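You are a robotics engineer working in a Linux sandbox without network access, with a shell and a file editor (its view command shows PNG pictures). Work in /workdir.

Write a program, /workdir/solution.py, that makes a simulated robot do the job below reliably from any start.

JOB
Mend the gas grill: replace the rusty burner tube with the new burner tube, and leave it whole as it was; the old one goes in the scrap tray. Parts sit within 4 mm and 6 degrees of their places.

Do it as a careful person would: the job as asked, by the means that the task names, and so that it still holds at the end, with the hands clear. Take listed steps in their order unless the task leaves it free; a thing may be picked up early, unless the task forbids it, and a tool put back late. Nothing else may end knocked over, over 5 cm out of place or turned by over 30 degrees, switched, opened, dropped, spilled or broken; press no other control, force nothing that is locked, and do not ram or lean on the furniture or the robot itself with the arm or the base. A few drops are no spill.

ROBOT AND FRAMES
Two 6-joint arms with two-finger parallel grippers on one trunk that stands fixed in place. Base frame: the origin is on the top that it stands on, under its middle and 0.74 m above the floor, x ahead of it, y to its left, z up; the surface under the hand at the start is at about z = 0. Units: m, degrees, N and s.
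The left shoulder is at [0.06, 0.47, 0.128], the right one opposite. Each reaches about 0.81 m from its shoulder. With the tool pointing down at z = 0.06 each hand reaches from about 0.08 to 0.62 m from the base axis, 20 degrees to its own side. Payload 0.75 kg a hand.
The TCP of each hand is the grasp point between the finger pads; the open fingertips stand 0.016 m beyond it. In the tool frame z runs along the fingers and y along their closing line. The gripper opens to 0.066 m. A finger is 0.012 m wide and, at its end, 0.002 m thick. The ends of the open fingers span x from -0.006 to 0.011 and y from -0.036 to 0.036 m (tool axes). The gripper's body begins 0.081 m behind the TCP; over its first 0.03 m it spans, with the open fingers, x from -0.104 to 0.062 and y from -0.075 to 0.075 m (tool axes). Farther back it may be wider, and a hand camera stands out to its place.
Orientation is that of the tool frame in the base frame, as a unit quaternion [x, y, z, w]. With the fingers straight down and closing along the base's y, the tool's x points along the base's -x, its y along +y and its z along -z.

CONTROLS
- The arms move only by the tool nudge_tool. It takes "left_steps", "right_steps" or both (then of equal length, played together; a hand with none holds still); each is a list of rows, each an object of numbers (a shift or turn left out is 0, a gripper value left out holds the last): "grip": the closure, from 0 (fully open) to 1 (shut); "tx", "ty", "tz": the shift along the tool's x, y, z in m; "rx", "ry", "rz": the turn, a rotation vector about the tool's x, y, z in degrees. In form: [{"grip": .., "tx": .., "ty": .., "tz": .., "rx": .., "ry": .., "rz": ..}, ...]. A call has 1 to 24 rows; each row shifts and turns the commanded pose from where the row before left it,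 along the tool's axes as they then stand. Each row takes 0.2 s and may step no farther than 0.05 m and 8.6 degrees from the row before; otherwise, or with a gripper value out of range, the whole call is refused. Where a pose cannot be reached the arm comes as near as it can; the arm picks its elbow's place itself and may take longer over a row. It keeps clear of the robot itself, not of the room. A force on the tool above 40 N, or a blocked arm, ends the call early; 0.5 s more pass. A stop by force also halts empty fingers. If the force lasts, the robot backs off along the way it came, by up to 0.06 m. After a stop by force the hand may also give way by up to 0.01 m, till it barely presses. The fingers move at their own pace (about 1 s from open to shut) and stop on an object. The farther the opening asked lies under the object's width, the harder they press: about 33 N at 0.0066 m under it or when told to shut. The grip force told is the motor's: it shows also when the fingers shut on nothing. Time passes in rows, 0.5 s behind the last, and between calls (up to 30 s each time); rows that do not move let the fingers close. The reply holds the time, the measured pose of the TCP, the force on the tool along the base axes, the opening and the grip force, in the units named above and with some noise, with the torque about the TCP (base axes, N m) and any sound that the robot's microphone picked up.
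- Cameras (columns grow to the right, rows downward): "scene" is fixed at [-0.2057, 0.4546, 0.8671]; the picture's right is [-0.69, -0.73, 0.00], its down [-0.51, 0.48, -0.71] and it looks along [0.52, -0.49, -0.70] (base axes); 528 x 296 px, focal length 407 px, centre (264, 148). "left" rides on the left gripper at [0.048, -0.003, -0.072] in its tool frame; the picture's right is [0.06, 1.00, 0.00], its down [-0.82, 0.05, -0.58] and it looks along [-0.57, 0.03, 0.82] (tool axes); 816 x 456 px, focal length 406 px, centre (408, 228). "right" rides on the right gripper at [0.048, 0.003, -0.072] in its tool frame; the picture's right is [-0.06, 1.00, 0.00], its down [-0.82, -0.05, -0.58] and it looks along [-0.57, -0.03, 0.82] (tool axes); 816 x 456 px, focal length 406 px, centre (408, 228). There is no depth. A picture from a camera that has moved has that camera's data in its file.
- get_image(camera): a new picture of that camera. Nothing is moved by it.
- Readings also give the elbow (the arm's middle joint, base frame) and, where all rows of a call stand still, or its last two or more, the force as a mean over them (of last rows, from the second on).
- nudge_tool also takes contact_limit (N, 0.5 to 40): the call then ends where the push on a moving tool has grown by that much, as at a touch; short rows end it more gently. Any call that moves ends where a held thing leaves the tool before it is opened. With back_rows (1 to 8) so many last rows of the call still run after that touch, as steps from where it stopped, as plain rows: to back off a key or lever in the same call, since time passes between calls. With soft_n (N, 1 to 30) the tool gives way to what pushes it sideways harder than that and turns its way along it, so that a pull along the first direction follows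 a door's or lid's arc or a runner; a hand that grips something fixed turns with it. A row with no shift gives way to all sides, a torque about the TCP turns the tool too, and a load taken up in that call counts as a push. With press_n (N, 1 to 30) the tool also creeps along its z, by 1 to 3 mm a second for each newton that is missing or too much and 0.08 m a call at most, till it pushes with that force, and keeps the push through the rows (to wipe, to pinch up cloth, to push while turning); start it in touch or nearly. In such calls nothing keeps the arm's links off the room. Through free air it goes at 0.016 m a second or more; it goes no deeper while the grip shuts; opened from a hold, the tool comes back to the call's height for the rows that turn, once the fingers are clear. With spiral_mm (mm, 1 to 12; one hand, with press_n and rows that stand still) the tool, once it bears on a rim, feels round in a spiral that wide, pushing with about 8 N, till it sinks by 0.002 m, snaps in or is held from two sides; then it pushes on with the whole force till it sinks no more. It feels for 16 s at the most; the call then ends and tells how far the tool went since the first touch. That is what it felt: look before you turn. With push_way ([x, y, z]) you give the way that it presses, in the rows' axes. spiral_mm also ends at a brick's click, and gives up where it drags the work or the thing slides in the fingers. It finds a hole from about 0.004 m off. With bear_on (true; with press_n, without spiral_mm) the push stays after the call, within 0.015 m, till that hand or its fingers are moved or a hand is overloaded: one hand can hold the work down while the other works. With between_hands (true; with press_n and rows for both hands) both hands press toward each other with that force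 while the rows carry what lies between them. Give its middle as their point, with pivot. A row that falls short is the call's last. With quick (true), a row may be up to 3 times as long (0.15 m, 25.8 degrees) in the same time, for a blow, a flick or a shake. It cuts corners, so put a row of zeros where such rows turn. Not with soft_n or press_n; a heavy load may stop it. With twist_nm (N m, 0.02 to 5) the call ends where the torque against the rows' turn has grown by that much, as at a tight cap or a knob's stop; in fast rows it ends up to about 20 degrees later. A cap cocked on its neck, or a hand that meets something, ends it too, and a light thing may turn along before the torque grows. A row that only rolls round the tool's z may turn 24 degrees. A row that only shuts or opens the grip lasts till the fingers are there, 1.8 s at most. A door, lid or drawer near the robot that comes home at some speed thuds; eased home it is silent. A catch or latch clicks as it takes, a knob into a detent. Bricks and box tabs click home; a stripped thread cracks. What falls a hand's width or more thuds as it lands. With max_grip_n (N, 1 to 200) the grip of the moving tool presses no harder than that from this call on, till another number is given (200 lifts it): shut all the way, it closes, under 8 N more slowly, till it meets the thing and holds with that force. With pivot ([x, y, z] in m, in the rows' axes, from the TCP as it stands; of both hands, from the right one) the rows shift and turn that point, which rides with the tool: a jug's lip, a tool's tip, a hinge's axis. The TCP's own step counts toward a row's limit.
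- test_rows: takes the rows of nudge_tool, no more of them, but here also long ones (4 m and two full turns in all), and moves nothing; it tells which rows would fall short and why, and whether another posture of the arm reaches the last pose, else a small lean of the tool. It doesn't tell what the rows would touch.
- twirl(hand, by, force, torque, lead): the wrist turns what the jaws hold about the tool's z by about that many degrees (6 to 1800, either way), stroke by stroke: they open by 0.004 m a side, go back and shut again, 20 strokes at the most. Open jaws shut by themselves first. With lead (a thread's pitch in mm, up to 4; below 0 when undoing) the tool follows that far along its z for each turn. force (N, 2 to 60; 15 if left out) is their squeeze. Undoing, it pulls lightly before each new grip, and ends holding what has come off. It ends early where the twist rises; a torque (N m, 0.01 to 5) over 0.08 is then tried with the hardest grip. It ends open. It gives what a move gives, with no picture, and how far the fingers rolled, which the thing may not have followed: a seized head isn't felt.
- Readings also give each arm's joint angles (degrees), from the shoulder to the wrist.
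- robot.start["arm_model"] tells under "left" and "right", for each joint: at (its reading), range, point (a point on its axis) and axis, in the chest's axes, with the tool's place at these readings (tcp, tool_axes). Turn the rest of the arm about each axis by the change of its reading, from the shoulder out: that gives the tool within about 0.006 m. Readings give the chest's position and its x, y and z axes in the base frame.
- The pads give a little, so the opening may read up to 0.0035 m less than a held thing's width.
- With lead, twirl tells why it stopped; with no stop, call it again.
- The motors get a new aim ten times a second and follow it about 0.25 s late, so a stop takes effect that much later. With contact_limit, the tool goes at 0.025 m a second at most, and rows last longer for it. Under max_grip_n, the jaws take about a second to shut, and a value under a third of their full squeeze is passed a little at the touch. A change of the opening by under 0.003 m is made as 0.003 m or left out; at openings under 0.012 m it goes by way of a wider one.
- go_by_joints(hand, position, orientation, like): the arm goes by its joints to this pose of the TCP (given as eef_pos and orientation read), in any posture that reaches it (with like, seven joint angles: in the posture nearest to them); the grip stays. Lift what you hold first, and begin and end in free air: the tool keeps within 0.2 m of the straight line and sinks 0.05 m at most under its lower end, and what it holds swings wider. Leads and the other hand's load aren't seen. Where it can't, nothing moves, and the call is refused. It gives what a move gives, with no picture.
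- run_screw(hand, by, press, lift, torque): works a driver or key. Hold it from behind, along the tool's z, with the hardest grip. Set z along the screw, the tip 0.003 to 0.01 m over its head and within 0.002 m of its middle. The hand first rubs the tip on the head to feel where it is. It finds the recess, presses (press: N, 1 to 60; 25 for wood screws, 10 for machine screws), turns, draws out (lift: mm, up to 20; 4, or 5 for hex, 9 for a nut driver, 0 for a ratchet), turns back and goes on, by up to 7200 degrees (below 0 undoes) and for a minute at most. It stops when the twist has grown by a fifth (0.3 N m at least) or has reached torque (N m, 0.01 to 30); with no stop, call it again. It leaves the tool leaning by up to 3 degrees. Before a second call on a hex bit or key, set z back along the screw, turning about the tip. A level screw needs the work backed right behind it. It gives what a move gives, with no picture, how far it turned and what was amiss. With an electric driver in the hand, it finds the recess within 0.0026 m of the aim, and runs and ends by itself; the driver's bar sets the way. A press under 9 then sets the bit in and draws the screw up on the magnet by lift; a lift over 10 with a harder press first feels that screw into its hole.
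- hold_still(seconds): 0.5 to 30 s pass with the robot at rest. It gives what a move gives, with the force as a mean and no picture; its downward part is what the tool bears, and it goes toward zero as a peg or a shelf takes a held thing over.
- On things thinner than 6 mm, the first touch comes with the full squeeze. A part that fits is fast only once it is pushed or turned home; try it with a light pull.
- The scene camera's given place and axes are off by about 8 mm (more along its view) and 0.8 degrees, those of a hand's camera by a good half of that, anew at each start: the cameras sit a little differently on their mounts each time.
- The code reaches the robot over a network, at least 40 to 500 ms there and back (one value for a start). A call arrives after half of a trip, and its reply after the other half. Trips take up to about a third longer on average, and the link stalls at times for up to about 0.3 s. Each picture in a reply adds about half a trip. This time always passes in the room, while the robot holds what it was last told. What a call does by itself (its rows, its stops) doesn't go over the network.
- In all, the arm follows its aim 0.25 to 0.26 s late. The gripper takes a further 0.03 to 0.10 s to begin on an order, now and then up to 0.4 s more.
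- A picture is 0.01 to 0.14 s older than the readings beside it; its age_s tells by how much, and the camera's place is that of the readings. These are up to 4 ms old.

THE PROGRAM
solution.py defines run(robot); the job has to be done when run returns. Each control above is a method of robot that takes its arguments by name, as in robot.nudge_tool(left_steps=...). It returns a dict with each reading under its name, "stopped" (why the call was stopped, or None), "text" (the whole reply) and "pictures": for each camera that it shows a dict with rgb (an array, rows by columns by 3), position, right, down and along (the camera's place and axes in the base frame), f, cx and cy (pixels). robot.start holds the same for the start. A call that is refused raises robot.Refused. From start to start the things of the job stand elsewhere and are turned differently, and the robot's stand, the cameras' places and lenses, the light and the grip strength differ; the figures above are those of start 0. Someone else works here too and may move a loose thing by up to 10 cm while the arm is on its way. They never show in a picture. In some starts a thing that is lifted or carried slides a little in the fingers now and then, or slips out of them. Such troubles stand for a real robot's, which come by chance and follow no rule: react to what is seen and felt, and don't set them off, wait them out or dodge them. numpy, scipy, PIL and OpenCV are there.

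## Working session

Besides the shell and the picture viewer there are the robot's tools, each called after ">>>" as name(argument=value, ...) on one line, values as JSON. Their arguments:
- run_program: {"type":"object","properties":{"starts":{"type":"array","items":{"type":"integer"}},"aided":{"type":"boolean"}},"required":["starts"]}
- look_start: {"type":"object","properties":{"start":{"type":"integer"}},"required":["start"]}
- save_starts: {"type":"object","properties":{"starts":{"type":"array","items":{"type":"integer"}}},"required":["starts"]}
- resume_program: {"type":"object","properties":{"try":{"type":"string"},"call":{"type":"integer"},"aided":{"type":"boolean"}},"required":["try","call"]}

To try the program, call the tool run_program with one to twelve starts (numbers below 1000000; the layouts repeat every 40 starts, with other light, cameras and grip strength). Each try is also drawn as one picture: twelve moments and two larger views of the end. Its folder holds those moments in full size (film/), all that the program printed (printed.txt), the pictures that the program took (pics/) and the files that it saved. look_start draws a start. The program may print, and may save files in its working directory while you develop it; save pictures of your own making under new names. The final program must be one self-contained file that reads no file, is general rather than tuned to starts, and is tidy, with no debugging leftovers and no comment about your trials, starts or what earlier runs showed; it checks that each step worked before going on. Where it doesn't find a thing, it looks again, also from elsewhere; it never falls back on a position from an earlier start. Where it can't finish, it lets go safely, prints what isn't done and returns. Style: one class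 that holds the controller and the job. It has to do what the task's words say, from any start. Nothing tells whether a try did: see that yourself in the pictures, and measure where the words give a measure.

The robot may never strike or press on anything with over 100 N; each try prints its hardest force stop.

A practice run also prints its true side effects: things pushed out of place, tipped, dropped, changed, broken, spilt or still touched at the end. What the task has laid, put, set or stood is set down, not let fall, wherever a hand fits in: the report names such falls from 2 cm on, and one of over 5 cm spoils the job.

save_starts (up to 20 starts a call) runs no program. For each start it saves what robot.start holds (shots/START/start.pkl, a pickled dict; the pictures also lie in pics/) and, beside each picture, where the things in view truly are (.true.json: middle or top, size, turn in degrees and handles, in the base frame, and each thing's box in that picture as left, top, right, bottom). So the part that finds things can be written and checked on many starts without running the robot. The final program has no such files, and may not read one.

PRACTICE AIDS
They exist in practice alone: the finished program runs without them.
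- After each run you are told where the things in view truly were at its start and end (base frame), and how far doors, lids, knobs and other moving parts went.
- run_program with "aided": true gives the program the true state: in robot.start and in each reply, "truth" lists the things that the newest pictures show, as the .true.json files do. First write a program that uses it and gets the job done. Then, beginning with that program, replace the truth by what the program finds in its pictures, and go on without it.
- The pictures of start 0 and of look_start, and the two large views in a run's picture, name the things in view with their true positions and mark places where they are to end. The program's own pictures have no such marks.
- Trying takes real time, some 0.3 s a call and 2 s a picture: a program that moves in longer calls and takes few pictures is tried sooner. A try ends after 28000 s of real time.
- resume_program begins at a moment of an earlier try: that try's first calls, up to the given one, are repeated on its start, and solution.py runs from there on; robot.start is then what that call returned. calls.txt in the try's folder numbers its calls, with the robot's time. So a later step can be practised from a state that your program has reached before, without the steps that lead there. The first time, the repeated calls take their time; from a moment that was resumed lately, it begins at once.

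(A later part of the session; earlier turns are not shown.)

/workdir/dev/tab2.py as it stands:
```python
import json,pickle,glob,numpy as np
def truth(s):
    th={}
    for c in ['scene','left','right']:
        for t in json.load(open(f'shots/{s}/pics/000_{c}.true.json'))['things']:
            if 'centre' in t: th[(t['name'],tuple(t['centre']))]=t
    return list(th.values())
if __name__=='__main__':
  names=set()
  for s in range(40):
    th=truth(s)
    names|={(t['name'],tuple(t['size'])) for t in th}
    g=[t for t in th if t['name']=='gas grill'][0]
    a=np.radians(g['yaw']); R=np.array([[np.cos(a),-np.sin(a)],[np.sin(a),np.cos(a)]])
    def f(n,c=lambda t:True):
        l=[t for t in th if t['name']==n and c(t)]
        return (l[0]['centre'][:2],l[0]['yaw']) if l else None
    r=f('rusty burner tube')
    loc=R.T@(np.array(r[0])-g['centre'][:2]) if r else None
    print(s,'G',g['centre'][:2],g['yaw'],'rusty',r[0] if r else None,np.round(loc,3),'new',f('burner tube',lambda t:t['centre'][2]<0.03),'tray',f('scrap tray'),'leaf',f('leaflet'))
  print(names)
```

View /workdir/dev/m12.png

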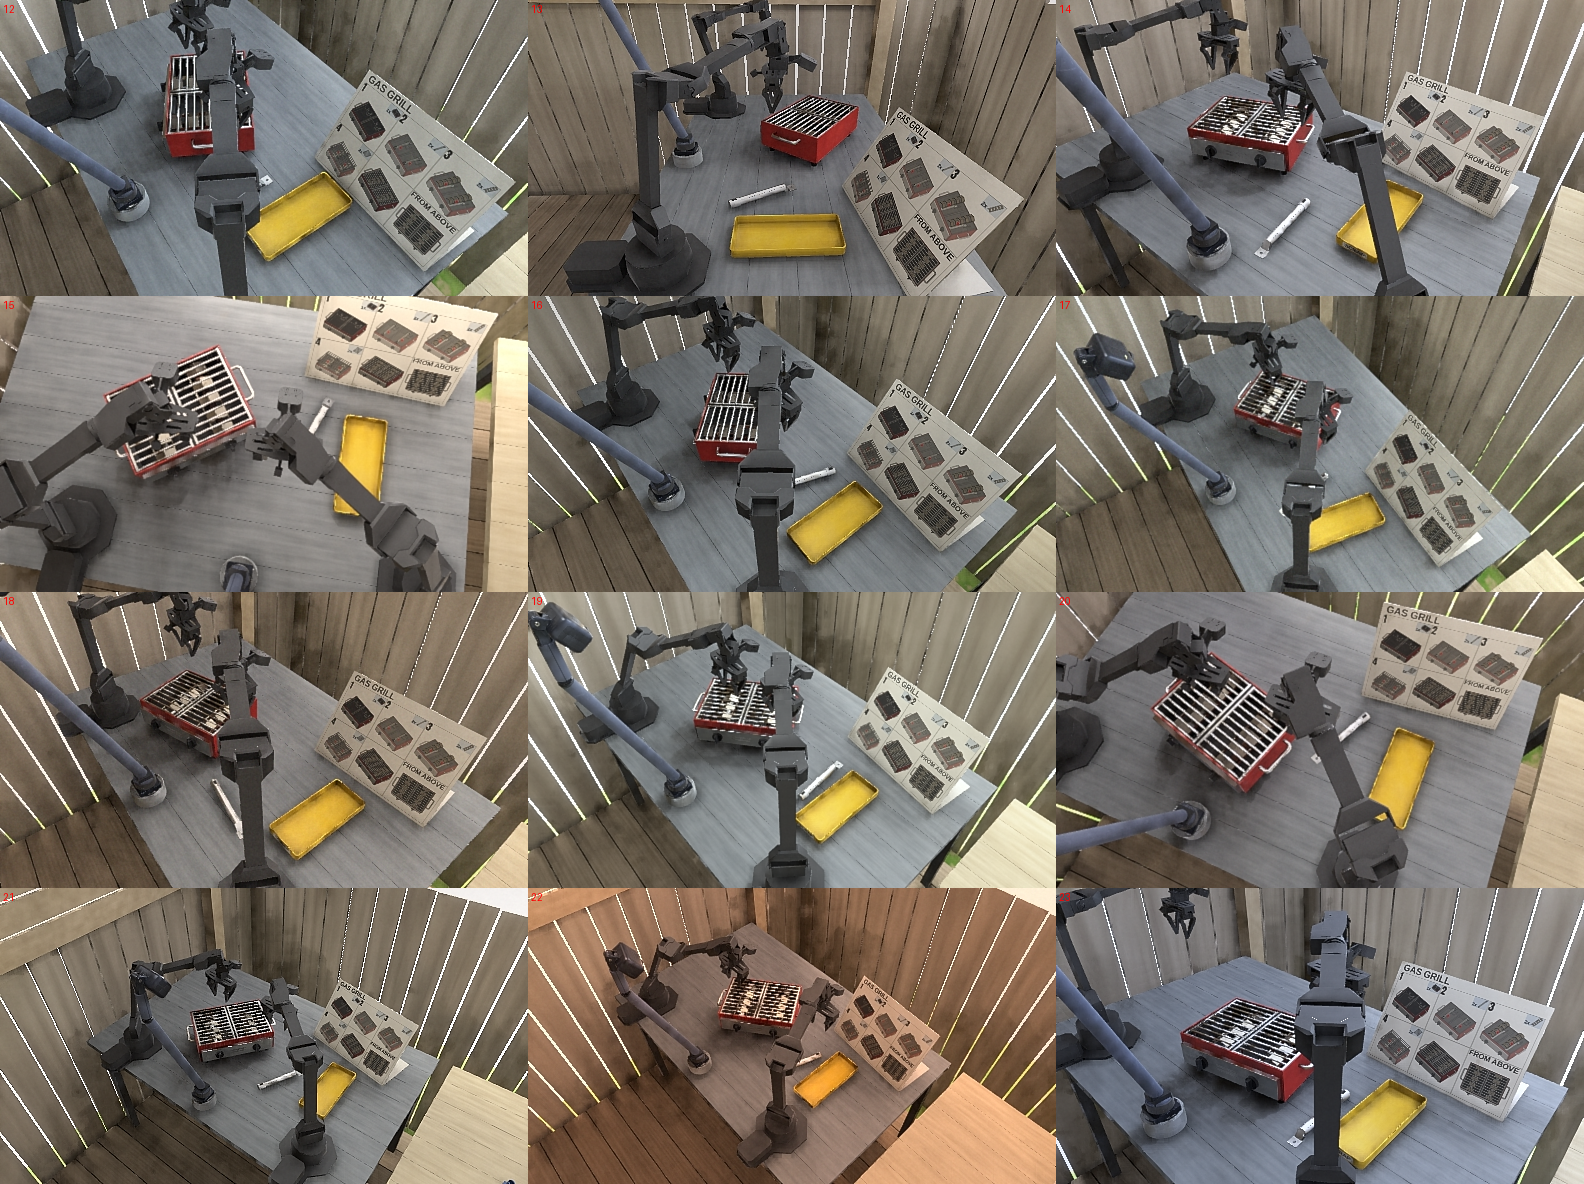

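View /workdir/dev/m24.png

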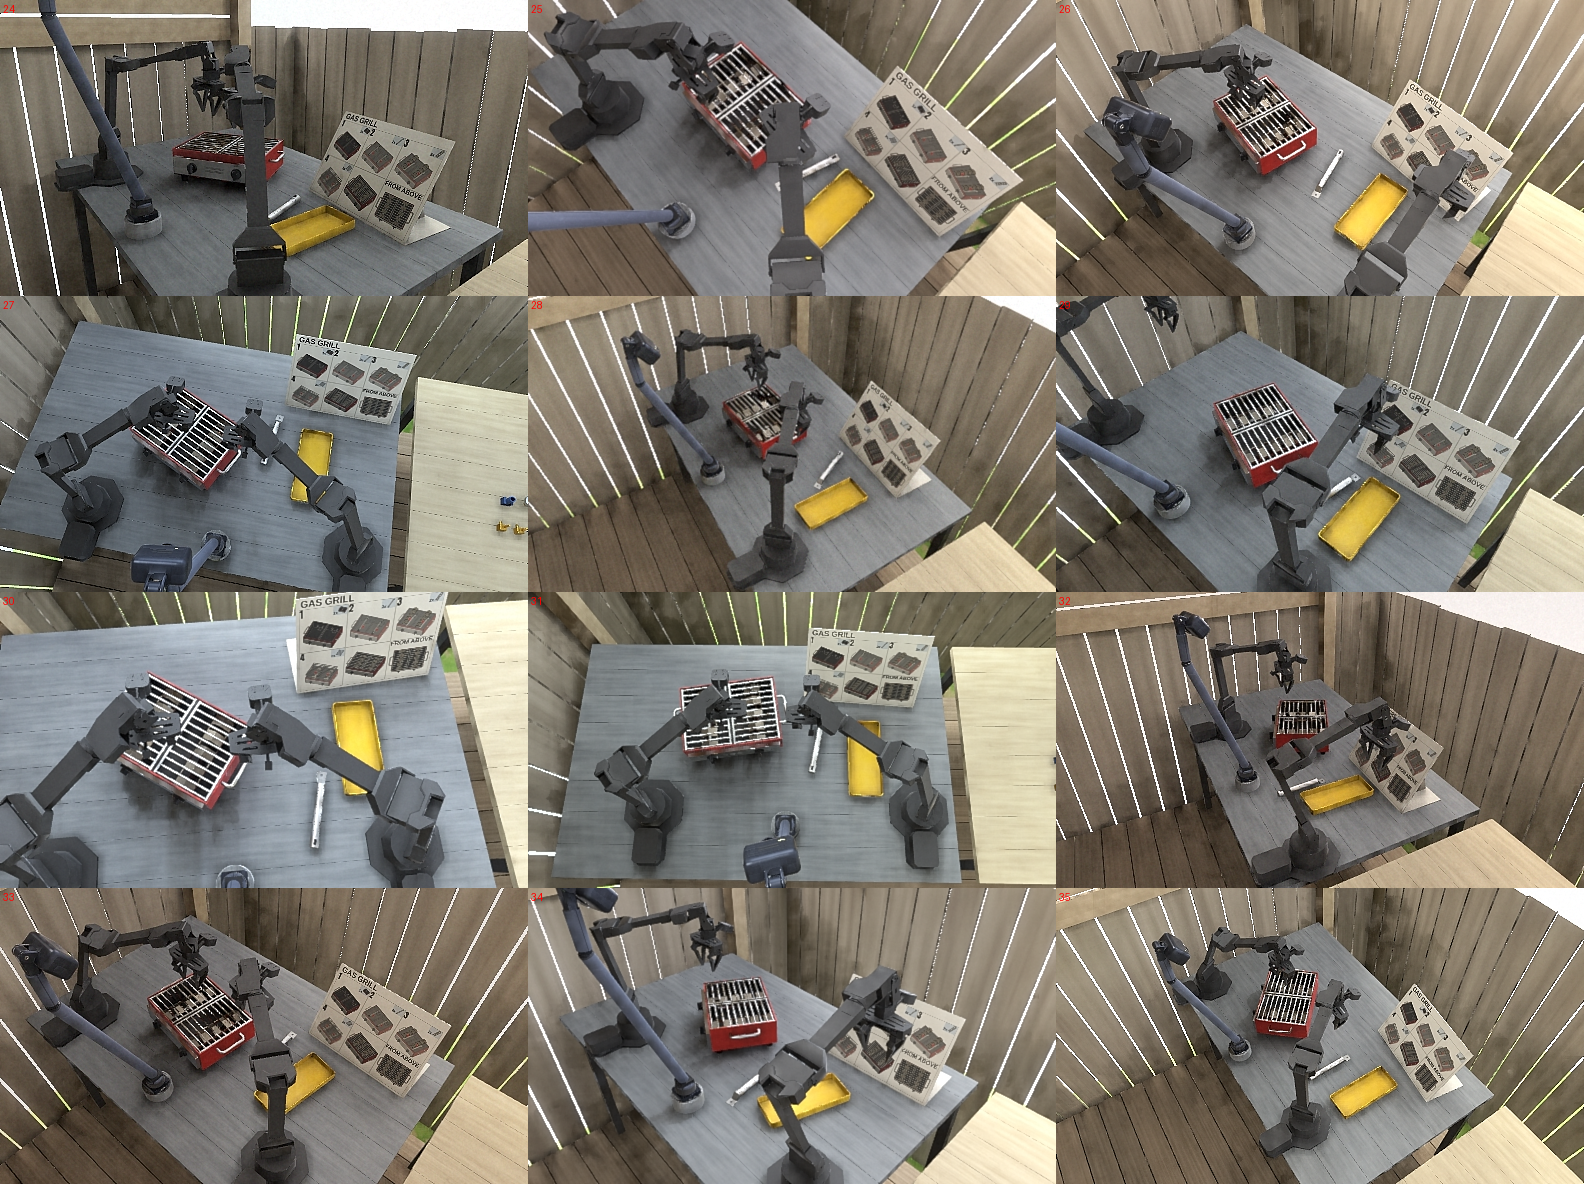

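```bash
cd /workdir && cat > solution.py <<'EOF'
import numpy as np, pickle, time
from scipy.spatial.transform import Rotation as Rot

def pose(r,h): return np.array(r[h+'_eef_pos']), Rot.from_quat(r[h+'_orientation'])
def down(yaw,pitch=0): return Rot.from_euler('z',yaw,degrees=True)*Rot.from_euler('y',-pitch,degrees=True)*Rot.from_quat([0,1,0,0])
def run(robot):
    st={'r':robot.start}
    cmd={h:pose(robot.start,h) for h in ('left','right')}
    log=[]
    def move(h,p,R,step=0.03,**kw):
        p0,R0=cmd[h]; p=np.array(p,float)
        rv=(R0.inv()*R).as_rotvec()
        n=int(max(1,np.ceil(np.linalg.norm(p-p0)/step),np.ceil(np.degrees(np.linalg.norm(rv))/8)))
        rows=[]
        for i in range(n):
            Ri=R0*Rot.from_rotvec(rv*i/n)
            t=Ri.inv().apply((p-p0)/n); w=np.degrees(rv/n)
            rows.append(dict(tx=t[0],ty=t[1],tz=t[2],rx=w[0],ry=w[1],rz=w[2]))
        for k in range(0,n,24):
            r=robot.nudge_tool(**{h+'_steps':rows[k:k+24]},**kw)
        cmd[h]=(p,R); st['r']=r
        pm,Rm=pose(r,h)
        print(h,'t',r['t'],'cmd',p,'err mm',np.round((pm-p)*1e3,1),'rot',np.round(np.degrees((Rm*R.inv()).as_rotvec()),2),'F',r[h+'_ft_force'],r['stopped'],list(r['pictures']))
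        return r
    def snap(c):
        r=robot.get_image(camera=c); log.append((c,r)); return r
    r=move('right',cmd['right'][0]+[0,0,0.05],cmd['right'][1])
    print(r['text']); print(r.keys())
    for i in range(3):
        r=move('right',cmd['right'][0],cmd['right'][1])
    move('right',[0.30,-0.45,0.30],down(8,25))
    r=snap('right'); print(r['text'],r.keys())
    move('right',[0.36,-0.38,0.24],down(8,30)); snap('right')
    move('right',[0.36,-0.55,0.24],down(8,30)); snap('right')
    move('right',[0.30,-0.2,0.30],down(0,0)); snap('right')
    move('left',[0.30,0.4,0.35],down(0,0))
    move('right',[0.28,-0.05,0.30],down(44,0)); snap('right')
    move('right',[0.30,0.02,0.30],down(44,-15)); snap('right')
    move('right',[0.28,0.04,0.20],down(44,0)); snap('right')
    move('right',[0.28,0.04,0.30],down(44,0))
    move('right',[0.30,-0.2,0.15],down(0,-10)); snap('right')
    move('right',[0.34,-0.185,0.08],down(0,0)); snap('right')
    pickle.dump(log,open('log.pkl','wb'))
EOF
```

```text
(no output)
```

>>> run_program(starts=[0], aided=true)

```text
start 0: the program ran to its end; ended at 31 s after 24 calls; force stops 0; side effects: none; picture: runs/004_start0/film.png
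truly, at the start (base frame, m): gas grill middle [0.329, 0.112, 0.064], turned -136.0 degrees; burner tube middle [0.405, 0.155, 0.058], turned -136.0 degrees; heat shield middle [0.402, 0.158, 0.088], turned -136.0 degrees; grill grate middle [0.402, 0.158, 0.116], turned -136.0 degrees; burner tube middle [0.338, -0.185, 0.013], turned 87.0 degrees; heat shield middle [0.282, 0.04, 0.088], turned -136.0 degrees; grill grate middle [0.282, 0.04, 0.116], turned -136.0 degrees; rusty burner tube middle [0.285, 0.038, 0.058], turned -136.0 degrees; scrap tray top [0.267, -0.344, 0.004], turned -98.0 degrees; leaflet middle [0.585, -0.489, 0.133], turned -82.0 degrees; scrap tray middle [0.267, -0.344, 0.014], turned -98.0 degrees
truly, at the end (base frame, m): gas grill middle [0.329, 0.112, 0.064], turned -136.0 degrees; burner tube middle [0.405, 0.155, 0.058], turned -136.0 degrees; heat shield middle [0.402, 0.158, 0.088], turned -136.0 degrees; grill grate middle [0.402, 0.158, 0.116], turned -136.0 degrees; burner tube middle [0.338, -0.185, 0.013], turned 87.0 degrees; heat shield middle [0.282, 0.04, 0.088], turned -136.0 degrees; grill grate middle [0.282, 0.04, 0.116], turned -136.0 degrees; rusty burner tube middle [0.285, 0.038, 0.058], turned -136.0 degrees; scrap tray top [0.267, -0.344, 0.004], turned -98.0 degrees; scrap tray middle [0.267, -0.344, 0.014], turned -98.0 degrees; leaflet middle [0.585, -0.489, 0.133], turned -82.0 degrees
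7]
right_ft_force: [-3.2, -0.2, -1.7]
right_wrist_torque: [-0.01, -0.06, 0.01]
right_opening: 0.0661
right_grip_force: 0.1
right_joint angles: [-0.1, -1.4, 0.0, 73.0, 0.0, 109.1, -0.2]
right_elbow: [0.112, -0.4703, 0.429]
right joints allow a turn about the tool's z of: [170.0, -170.0]
chest position: [0.0002, -0.0001, 0.1278]
chest axes: [[1.0, 0.0, 0.0], [0.0, 1.0, 0.0], [0.0, 0.0, 1.0]]
dict_keys(['stopped', 'text', 't', 'left_eef_pos', 'left_orientation', 'left_ft_force', 'left_wrist_torque', 'left_opening', 'left_grip_force', 'left_joint angles', 'left_elbow', 'right_eef_pos', 'right_orientation', 'right_ft_force', 'right_wrist_torque', 'right_opening', 'right_grip_force', 'right_joint angles', 'right_elbow', "right joints allow a turn about the tool's z of", 'chest position', 'chest axes', 'truth', 'pictures'])
right t 2.2 cmd [ 0.3969 -0.4711  0.3247] err mm [-2.4  0.4 -0.4] rot [0.   0.11 0.11] F [-2.8, -0.8, -1.2] None []
right t 3.2 cmd [ 0.3969 -0.4711  0.3247] err mm [-2.3  0.4 -0.3] rot [0.   0.11 0.11] F [-2.5, -0.3, -1.9] None []
right t 4.2 cmd [ 0.3969 -0.4711  0.3247] err mm [-2.3  0.6  0.1] rot [0.   0.11 0.11] F [-2.3, -0.3, -1.4] None []
right t 5.9 cmd [ 0.3  -0.45  0.3 ] err mm [ 0.8  0.4 -0.7] rot [-0.1   0.1  -0.15] F [1.6, 0.0, 1.3] None []
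taken dict_keys(['stopped', 'text', 'taken', 'truth', 'pictures'])
right t 7.9 cmd [ 0.36 -0.38  0.24] err mm [-1.2 -0.2  1.7] rot [-0.14 -0.34  0.15] F [0.2, 0.3, 0.1] None []
right t 10.3 cmd [ 0.36 -0.55  0.24] err mm [-2.6 -0.7 -2.2] rot [ 0.11  0.04 -0.02] F [-0.9, 0.3, -1.4] None []
right t 14.1 cmd [ 0.3 -0.2  0.3] err mm [-1.7 -2.1 -1.1] rot [-0.8  -0.57  0.34] F [-1.4, -3.1, -1.8] None []
left t 17.4 cmd [0.3  0.4  0.35] err mm [ 1.8  1.7 -1.7] rot [-0.46  0.    0.11] F [2.1, -0.2, 1.1] None []
right t 19.4 cmd [ 0.28 -0.05  0.3 ] err mm [-2.2  1.2 -2.8] rot [-0.53 -0.83 -0.31] F [-2.4, -4.6, -4.9] None []
right t 20.9 cmd [0.3  0.02 0.3 ] err mm [-11.5 -49.   -2.3] rot [ 14.4  -13.88  -0.  ] F [-2.2, -5.7, -10.6] None []
right t 23.1 cmd [0.28 0.04 0.2 ] err mm [ -0.1 -49.6  -9.8] rot [  8.35 -10.25   0.46] F [1.7, 3.8, 0.5] None []
right t 25.3 cmd [0.28 0.04 0.3 ] err mm [-18.  -66.4 -11.3] rot [  8.38 -10.62   0.14] F [-1.1, -1.7, -1.7] None []
right t 28.2 cmd [ 0.3  -0.2   0.15] err mm [ 13.4 -39.5 -37.3] rot [  8.91 -10.32   0.37] F [2.7, 1.4, -0.5] None []
right t 30.0 cmd [ 0.34  -0.185  0.08 ] err mm [ 23.4 -32.6 -22. ] rot [  9.07 -10.22  -0.11] F [-1.8, -1.7, -0.5] None []
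```

```bash
cd /workdir/runs/004_start0 && ls -R . | head -60; cat calls.txt | cut -c1-200; head -30 printed.txt
```

```text
.:
calls.txt
film
film.png
log.pkl
pics
printed.txt
solution.py

./film:
00_0s.png
01_0s.png
02_6s.png
03_6s.png
04_14s.png
05_14s.png
06_19s.png
07_19s.png
08_25s.png
09_25s.png
10_31s.png
11_31s.png

./pics:
000_left.json
000_left.png
000_right.json
000_right.png
000_scene.json
000_scene.png
007_right.json
007_right.png
009_right.json
009_right.png
011_right.json
011_right.png
014_right.json
014_right.png
018_right.json
018_right.png
020_right.json
020_right.png
022_right.json
022_right.png
026_right.json
026_right.png
028_right.json
028_right.png
1 1.1 s nudge_tool
2 2.2 s nudge_tool
3 3.2 s nudge_tool
4 4.2 s nudge_tool
5 5.9 s nudge_tool
6 6.2 s get_image
7 7.9 s nudge_tool
8 8.2 s get_image
9 10.3 s nudge_tool
10 10.6 s get_image
11 14.1 s nudge_tool
12 14.5 s get_image
13 17.4 s nudge_tool
14 19.4 s nudge_tool
15 19.7 s get_image
16 20.9 s nudge_tool
17 21.3 s get_image
18 23.1 s nudge_tool
19 23.6 s get_image
20 25.3 s nudge_tool
21 28.2 s nudge_tool
22 28.5 s get_image
23 30.0 s nudge_tool
24 30.3 s get_image
right t 1.1 cmd [ 0.3969 -0.4711  0.3247] err mm [-2.5  0.4 -0.8] rot [0.   0.11 0.11] F [-3.2, -0.2, -1.7] None []
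t: 1.1
left_eef_pos: [0.3286, 0.1284, 0.2797]
left_orientation: [0.002, 1.0, 0.008, -0.005]
left_ft_force: [-1.8, 2.3, -1.9]
left_wrist_torque: [-0.09, -0.01, -0.01]
left_opening: 0.0661
left_grip_force: 0.0
left_joint angles: [51.8, 18.3, 0.0, 55.2, 0.0, 107.6, 51.6]
left_elbow: [0.1529, 0.351, 0.3941]
right_eef_pos: [0.3944, -0.4707, 0.3239]
right_orientation: [-0.001, 1.0, 0.0, -0.007]
right_ft_force: [-3.2, -0.2, -1.7]
right_wrist_torque: [-0.01, -0.06, 0.01]
right_opening: 0.0661
right_grip_force: 0.1
right_joint angles: [-0.1, -1.4, 0.0, 73.0, 0.0, 109.1, -0.2]
right_elbow: [0.112, -0.4703, 0.429]
right joints allow a turn about the tool's z of: [170.0, -170.0]
chest position: [0.0002, -0.0001, 0.1278]
chest axes: [[1.0, 0.0, 0.0], [0.0, 1.0, 0.0], [0.0, 0.0, 1.0]]
dict_keys(['stopped', 'text', 't', 'left_eef_pos', 'left_orientation', 'left_ft_force', 'left_wrist_torque', 'left_opening', 'left_grip_force', 'left_joint angles', 'left_elbow', 'right_eef_pos', 'right_orientation', 'right_ft_force', 'right_wrist_torque', 'right_opening', 'right_grip_force', 'right_joint angles', 'right_elbow', "right joints allow a turn about the tool's z of", 'chest position', 'chest axes', 'truth', 'pictures'])
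right t 2.2 cmd [ 0.3969 -0.4711  0.3247] err mm [-2.4  0.4 -0.4] rot [0.   0.11 0.11] F [-2.8, -0.8, -1.2] None []
right t 3.2 cmd [ 0.3969 -0.4711  0.3247] err mm [-2.3  0.4 -0.3] rot [0.   0.11 0.11] F [-2.5, -0.3, -1.9] None []
right t 4.2 cmd [ 0.3969 -0.4711  0.3247] err mm [-2.3  0.6  0.1] rot [0.   0.11 0.11] F [-2.3, -0.3, -1.4] None []
right t 5.9 cmd [ 0.3  -0.45  0.3 ] err mm [ 0.8  0.4 -0.7] rot [-0.1   0.1  -0.15] F [1.6, 0.0, 1.3] None []
taken dict_keys(['stopped', 'text', 'taken', 'truth', 'pictures'])
right t 7.9 cmd [ 0.36 -0.38  0.24] err mm [-1.2 -0.2  1.7] rot [-0.14 -0.34  0.15] F [0.2, 0.3, 0.1] None []
right t 10.3 cmd [ 0.36 -0.55  0.24] err mm [-2.6 -0.7 -2.2] rot [ 0.11  0.04 -0.02] F [-0.9, 0.3, -1.4] None []
right t 14.1 cmd [ 0.3 -0.2  0.3] err mm [-1.7 -2.1 -1.1] rot [-0.8  -0.57  0.34] F [-1.4, -3.1, -1.8] None []
```

View /workdir/runs/004_start0/film.png

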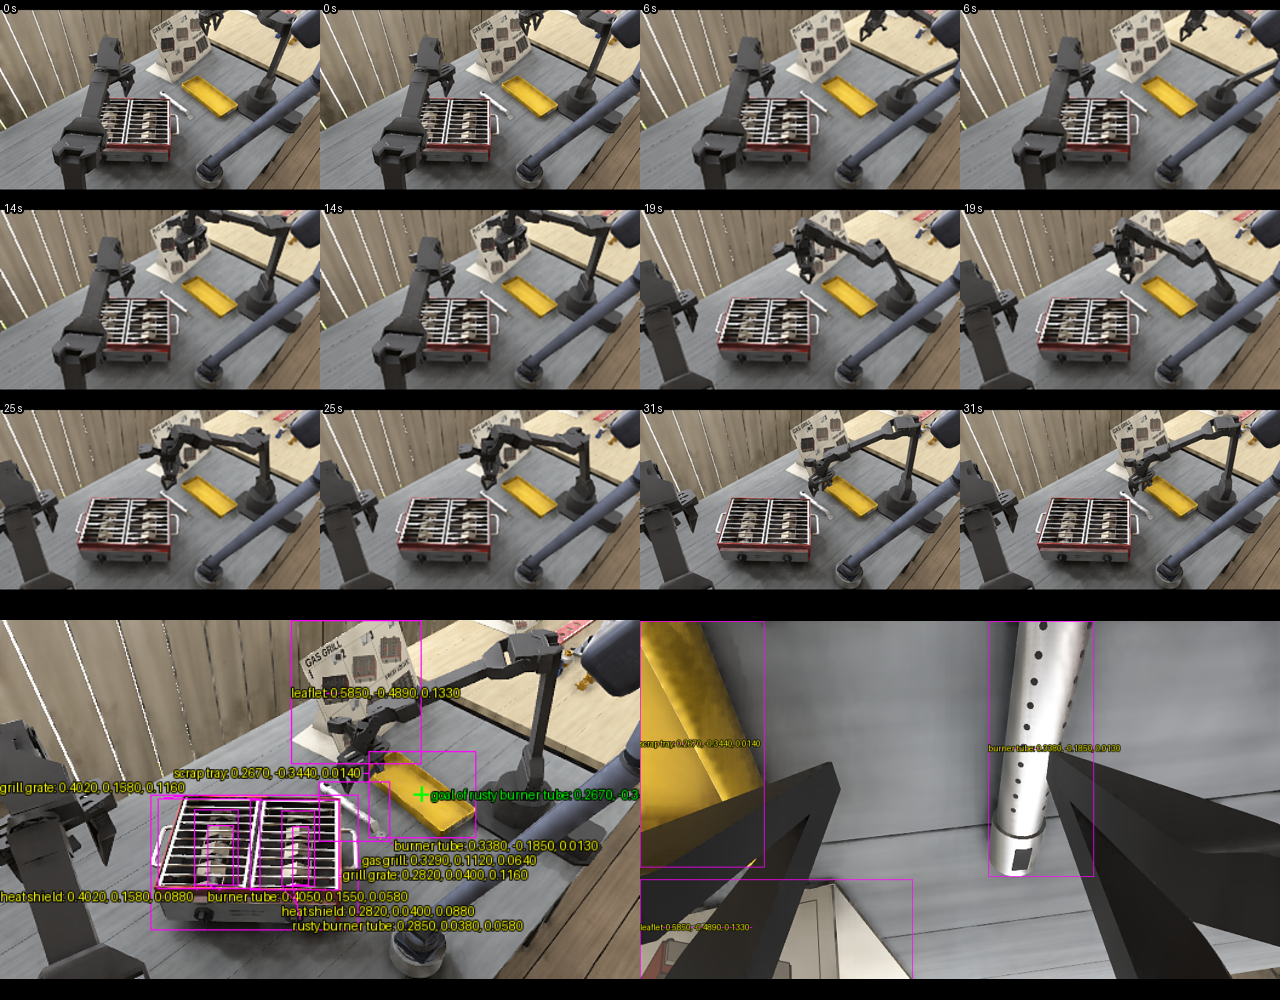

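```bash
cd /workdir && cat > dev/mont.py <<'EOF'
import sys
from PIL import Image, ImageDraw
# usage: mont.py out cols scale rot files...
out,cols,sc,rot=sys.argv[1],int(sys.argv[2]),float(sys.argv[3]),int(sys.argv[4])
fs=sys.argv[5:]
ims=[Image.open(f).convert('RGB').rotate(rot) for f in fs]
w=int(max(i.width for i in ims)*sc);h=int(max(i.height for i in ims)*sc)
M=Image.new('RGB',(w*cols,h*((len(ims)+cols-1)//cols)))
for k,(i,f) in enumerate(zip(ims,fs)):
    i=i.resize((int(i.width*sc),int(i.height*sc)),Image.LANCZOS)
    ImageDraw.Draw(i).text((3,3),'/'.join(f.split('/')[-3:]),fill=(255,0,255))
    M.paste(i,((k%cols)*w,(k//cols)*h))
M.save(out)
EOF
P=runs/004_start0/pics; python3 dev/mont.py dev/a.png 2 1 180 $P/007_right.png $P/009_right.png $P/011_right.png $P/014_right.png $P/018_right.png $P/020_right.png $P/022_right.png $P/026_right.png
```

```text
(no output)
```

View /workdir/dev/a.png

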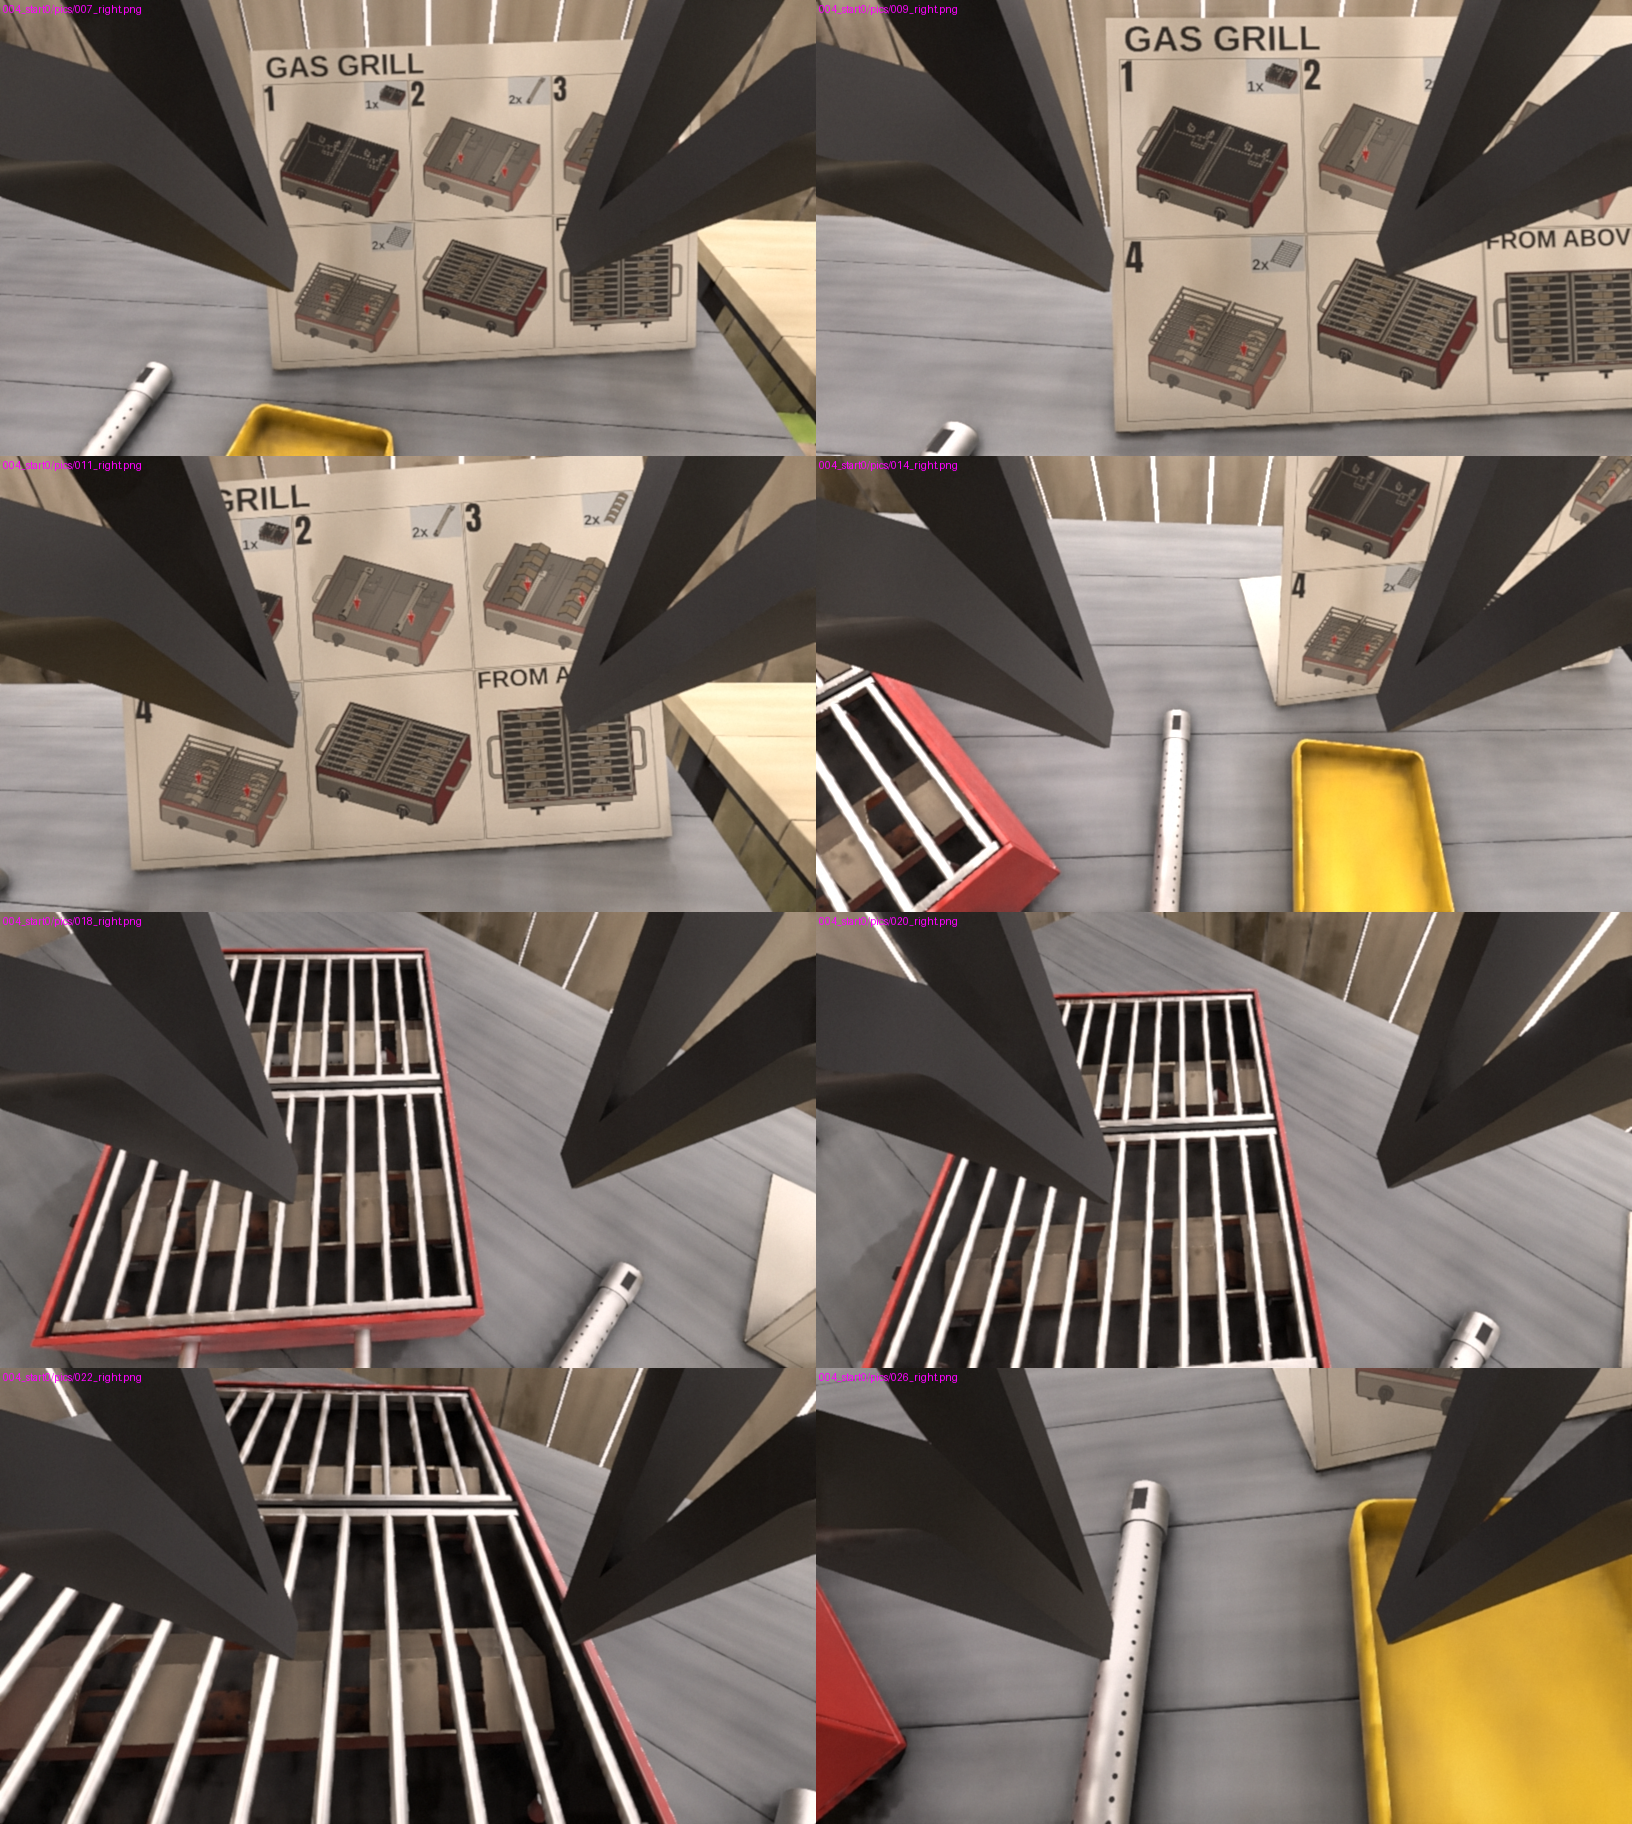

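```bash
cd /workdir && cat > dev/reach.py <<'EOF'
import sys; sys.path.insert(0,'dev')
from tab2 import truth
import numpy as np
L=np.array([0.06,0.47]);R=np.array([0.06,-0.47])
for s in range(40):
    th=truth(s)
    r=[t for t in th if t['name']=='rusty burner tube'][0]; c=np.array(r['centre'][:2])
    n=np.array([t for t in th if t['name']=='burner tube' and t['centre'][2]<0.03][0]['centre'][:2])
    ty=np.array([t for t in th if t['name']=='scrap tray'][0]['centre'][:2])
    d=lambda a,b:round(float(np.linalg.norm(a-b)),3)
    azl=np.degrees(np.arctan2(*(c-L)[::-1])); azr=np.degrees(np.arctan2(*(c-R)[::-1]))
    print(s,'yaw',r['yaw'],'tube L',d(c,L),'R',d(c,R),'min',min(d(c,L),d(c,R)),'| new L',d(n,L),'R',d(n,R),'| tray L',d(ty,L),'R',d(ty,R),'| az rel to grill-y',round(azl-r['yaw']-90),round(azr-r['yaw']-90))
EOF
python3 dev/reach.py
python3 - <<'EOF'
from PIL import Image
a=Image.open('/workdir/runs/004_start0/pics/009_right.png').rotate(180).crop((300,50,620,240)).resize((1280,760),Image.LANCZOS)
b=Image.open('/workdir/runs/004_start0/pics/011_right.png').rotate(180).crop((300,30,640,230)).resize((1280,753),Image.LANCZOS)
M=Image.new('RGB',(1280,1513));M.paste(a,(0,0));M.paste(b,(0,760));M.save('/workdir/dev/a.png')
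EOF
```

```text
0 yaw -136.0 tube L 0.487 R 0.556 min 0.487 | new L 0.712 R 0.398 | tray L 0.84 R 0.242 | az rel to grill-y -16 112
1 yaw -82.0 tube L 0.418 R 0.609 min 0.418 | new L 0.602 R 0.377 | tray L 0.792 R 0.303 | az rel to grill-y -69 63
2 yaw -85.0 tube L 0.492 R 0.656 min 0.492 | new L 0.631 R 0.434 | tray L 0.809 R 0.344 | az rel to grill-y -54 55
3 yaw -89.0 tube L 0.523 R 0.492 min 0.492 | new L 0.737 R 0.568 | tray L 0.877 R 0.312 | az rel to grill-y -70 66
4 yaw -67.0 tube L 0.613 R 0.591 min 0.591 | new L 0.79 R 0.419 | tray L 0.95 R 0.292 | az rel to grill-y -75 27
5 yaw -47.0 tube L 0.511 R 0.692 min 0.511 | new L 0.71 R 0.427 | tray L 0.856 R 0.32 | az rel to grill-y -87 15
6 yaw -115.0 tube L 0.57 R 0.452 min 0.452 | new L 0.839 R 0.393 | tray L 0.903 R 0.302 | az rel to grill-y -45 89
7 yaw -43.0 tube L 0.488 R 0.781 min 0.488 | new L 0.633 R 0.43 | tray L 0.809 R 0.344 | az rel to grill-y -81 12
8 yaw -126.0 tube L 0.563 R 0.591 min 0.563 | new L 0.769 R 0.354 | tray L 0.852 R 0.262 | az rel to grill-y -18 92
9 yaw -86.0 tube L 0.53 R 0.516 min 0.516 | new L 0.694 R 0.374 | tray L 0.809 R 0.344 | az rel to grill-y -68 60
10 yaw -130.0 tube L 0.458 R 0.653 min 0.458 | new L 0.645 R 0.396 | tray L 0.779 R 0.265 | az rel to grill-y -11 104
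11 yaw -95.0 tube L 0.493 R 0.561 min 0.493 | new L 0.691 R 0.312 | tray L 0.903 R 0.302 | az rel to grill-y -56 70
12 yaw -119.0 tube L 0.464 R 0.602 min 0.464 | new L 0.646 R 0.376 | tray L 0.809 R 0.344 | az rel to grill-y -29 95
13 yaw -126.0 tube L 0.542 R 0.639 min 0.542 | new L 0.719 R 0.339 | tray L 0.903 R 0.302 | az rel to grill-y -13 92
14 yaw -70.0 tube L 0.483 R 0.722 min 0.483 | new L 0.572 R 0.395 | tray L 0.809 R 0.344 | az rel to grill-y -61 40
15 yaw -55.0 tube L 0.499 R 0.746 min 0.499 | new L 0.715 R 0.502 | tray L 0.809 R 0.344 | az rel to grill-y -73 23
16 yaw -131.0 tube L 0.5 R 0.548 min 0.5 | new L 0.751 R 0.401 | tray L 0.903 R 0.302 | az rel to grill-y -21 106
17 yaw -55.0 tube L 0.523 R 0.669 min 0.523 | new L 0.661 R 0.359 | tray L 0.829 R 0.277 | az rel to grill-y -81 22
18 yaw -72.0 tube L 0.455 R 0.629 min 0.455 | new L 0.672 R 0.294 | tray L 0.903 R 0.302 | az rel to grill-y -72 47
19 yaw -52.0 tube L 0.57 R 0.625 min 0.57 | new L 0.813 R 0.383 | tray L 0.903 R 0.302 | az rel to grill-y -88 16
20 yaw -106.0 tube L 0.566 R 0.464 min 0.464 | new L 0.825 R 0.386 | tray L 0.998 R 0.29 | az rel to grill-y -52 79
21 yaw -37.0 tube L 0.518 R 0.66 min 0.518 | new L 0.696 R 0.356 | tray L 0.903 R 0.302 | az rel to grill-y -100 5
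22 yaw -53.0 tube L 0.633 R 0.572 min 0.572 | new L 0.809 R 0.311 | tray L 0.95 R 0.292 | az rel to grill-y -91 12
23 yaw -78.0 tube L 0.609 R 0.481 min 0.481 | new L 0.771 R 0.287 | tray L 0.903 R 0.302 | az rel to grill-y -75 43
24 yaw -57.0 tube L 0.524 R 0.731 min 0.524 | new L 0.693 R 0.443 | tray L 0.809 R 0.344 | az rel to grill-y -72 23
25 yaw -90.0 tube L 0.539 R 0.617 min 0.539 | new L 0.702 R 0.464 | tray L 0.809 R 0.344 | az rel to grill-y -52 57
26 yaw -104.0 tube L 0.435 R 0.678 min 0.435 | new L 0.63 R 0.506 | tray L 0.809 R 0.344 | az rel to grill-y -35 79
27 yaw -115.0 tube L 0.459 R 0.631 min 0.459 | new L 0.695 R 0.511 | tray L 0.809 R 0.344 | az rel to grill-y -29 90
28 yaw -85.0 tube L 0.507 R 0.583 min 0.507 | new L 0.802 R 0.449 | tray L 0.903 R 0.302 | az rel to grill-y -62 57
29 yaw -110.0 tube L 0.661 R 0.447 min 0.447 | new L 0.889 R 0.329 | tray L 0.998 R 0.29 | az rel to grill-y -44 70
30 yaw -124.0 tube L 0.506 R 0.601 min 0.506 | new L 0.724 R 0.256 | tray L 0.903 R 0.302 | az rel to grill-y -21 95
31 yaw -81.0 tube L 0.486 R 0.677 min 0.486 | new L 0.629 R 0.432 | tray L 0.779 R 0.265 | az rel to grill-y -55 51
32 yaw -115.0 tube L 0.415 R 0.685 min 0.415 | new L 0.608 R 0.372 | tray L 0.745 R 0.336 | az rel to grill-y -24 92
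33 yaw -99.0 tube L 0.529 R 0.508 min 0.508 | new L 0.758 R 0.425 | tray L 0.865 R 0.28 | az rel to grill-y -57 73
34 yaw -120.0 tube L 0.428 R 0.672 min 0.428 | new L 0.565 R 0.414 | tray L 0.755 R 0.301 | az rel to grill-y -20 96
35 yaw -132.0 tube L 0.492 R 0.529 min 0.492 | new L 0.804 R 0.294 | tray L 0.998 R 0.29 | az rel to grill-y -24 110
36 yaw -135.0 tube L 0.565 R 0.458 min 0.458 | new L 0.856 R 0.307 | tray L 0.95 R 0.292 | az rel to grill-y -24 109
37 yaw -117.0 tube L 0.537 R 0.502 min 0.502 | new L 0.759 R 0.389 | tray L 0.856 R 0.32 | az rel to grill-y -39 91
38 yaw -59.0 tube L 0.575 R 0.613 min 0.575 | new L 0.774 R 0.365 | tray L 0.95 R 0.292 | az rel to grill-y -82 23
39 yaw -59.0 tube L 0.551 R 0.553 min 0.551 | new L 0.786 R 0.309 | tray L 0.963 R 0.271 | az rel to grill-y -89 27
```

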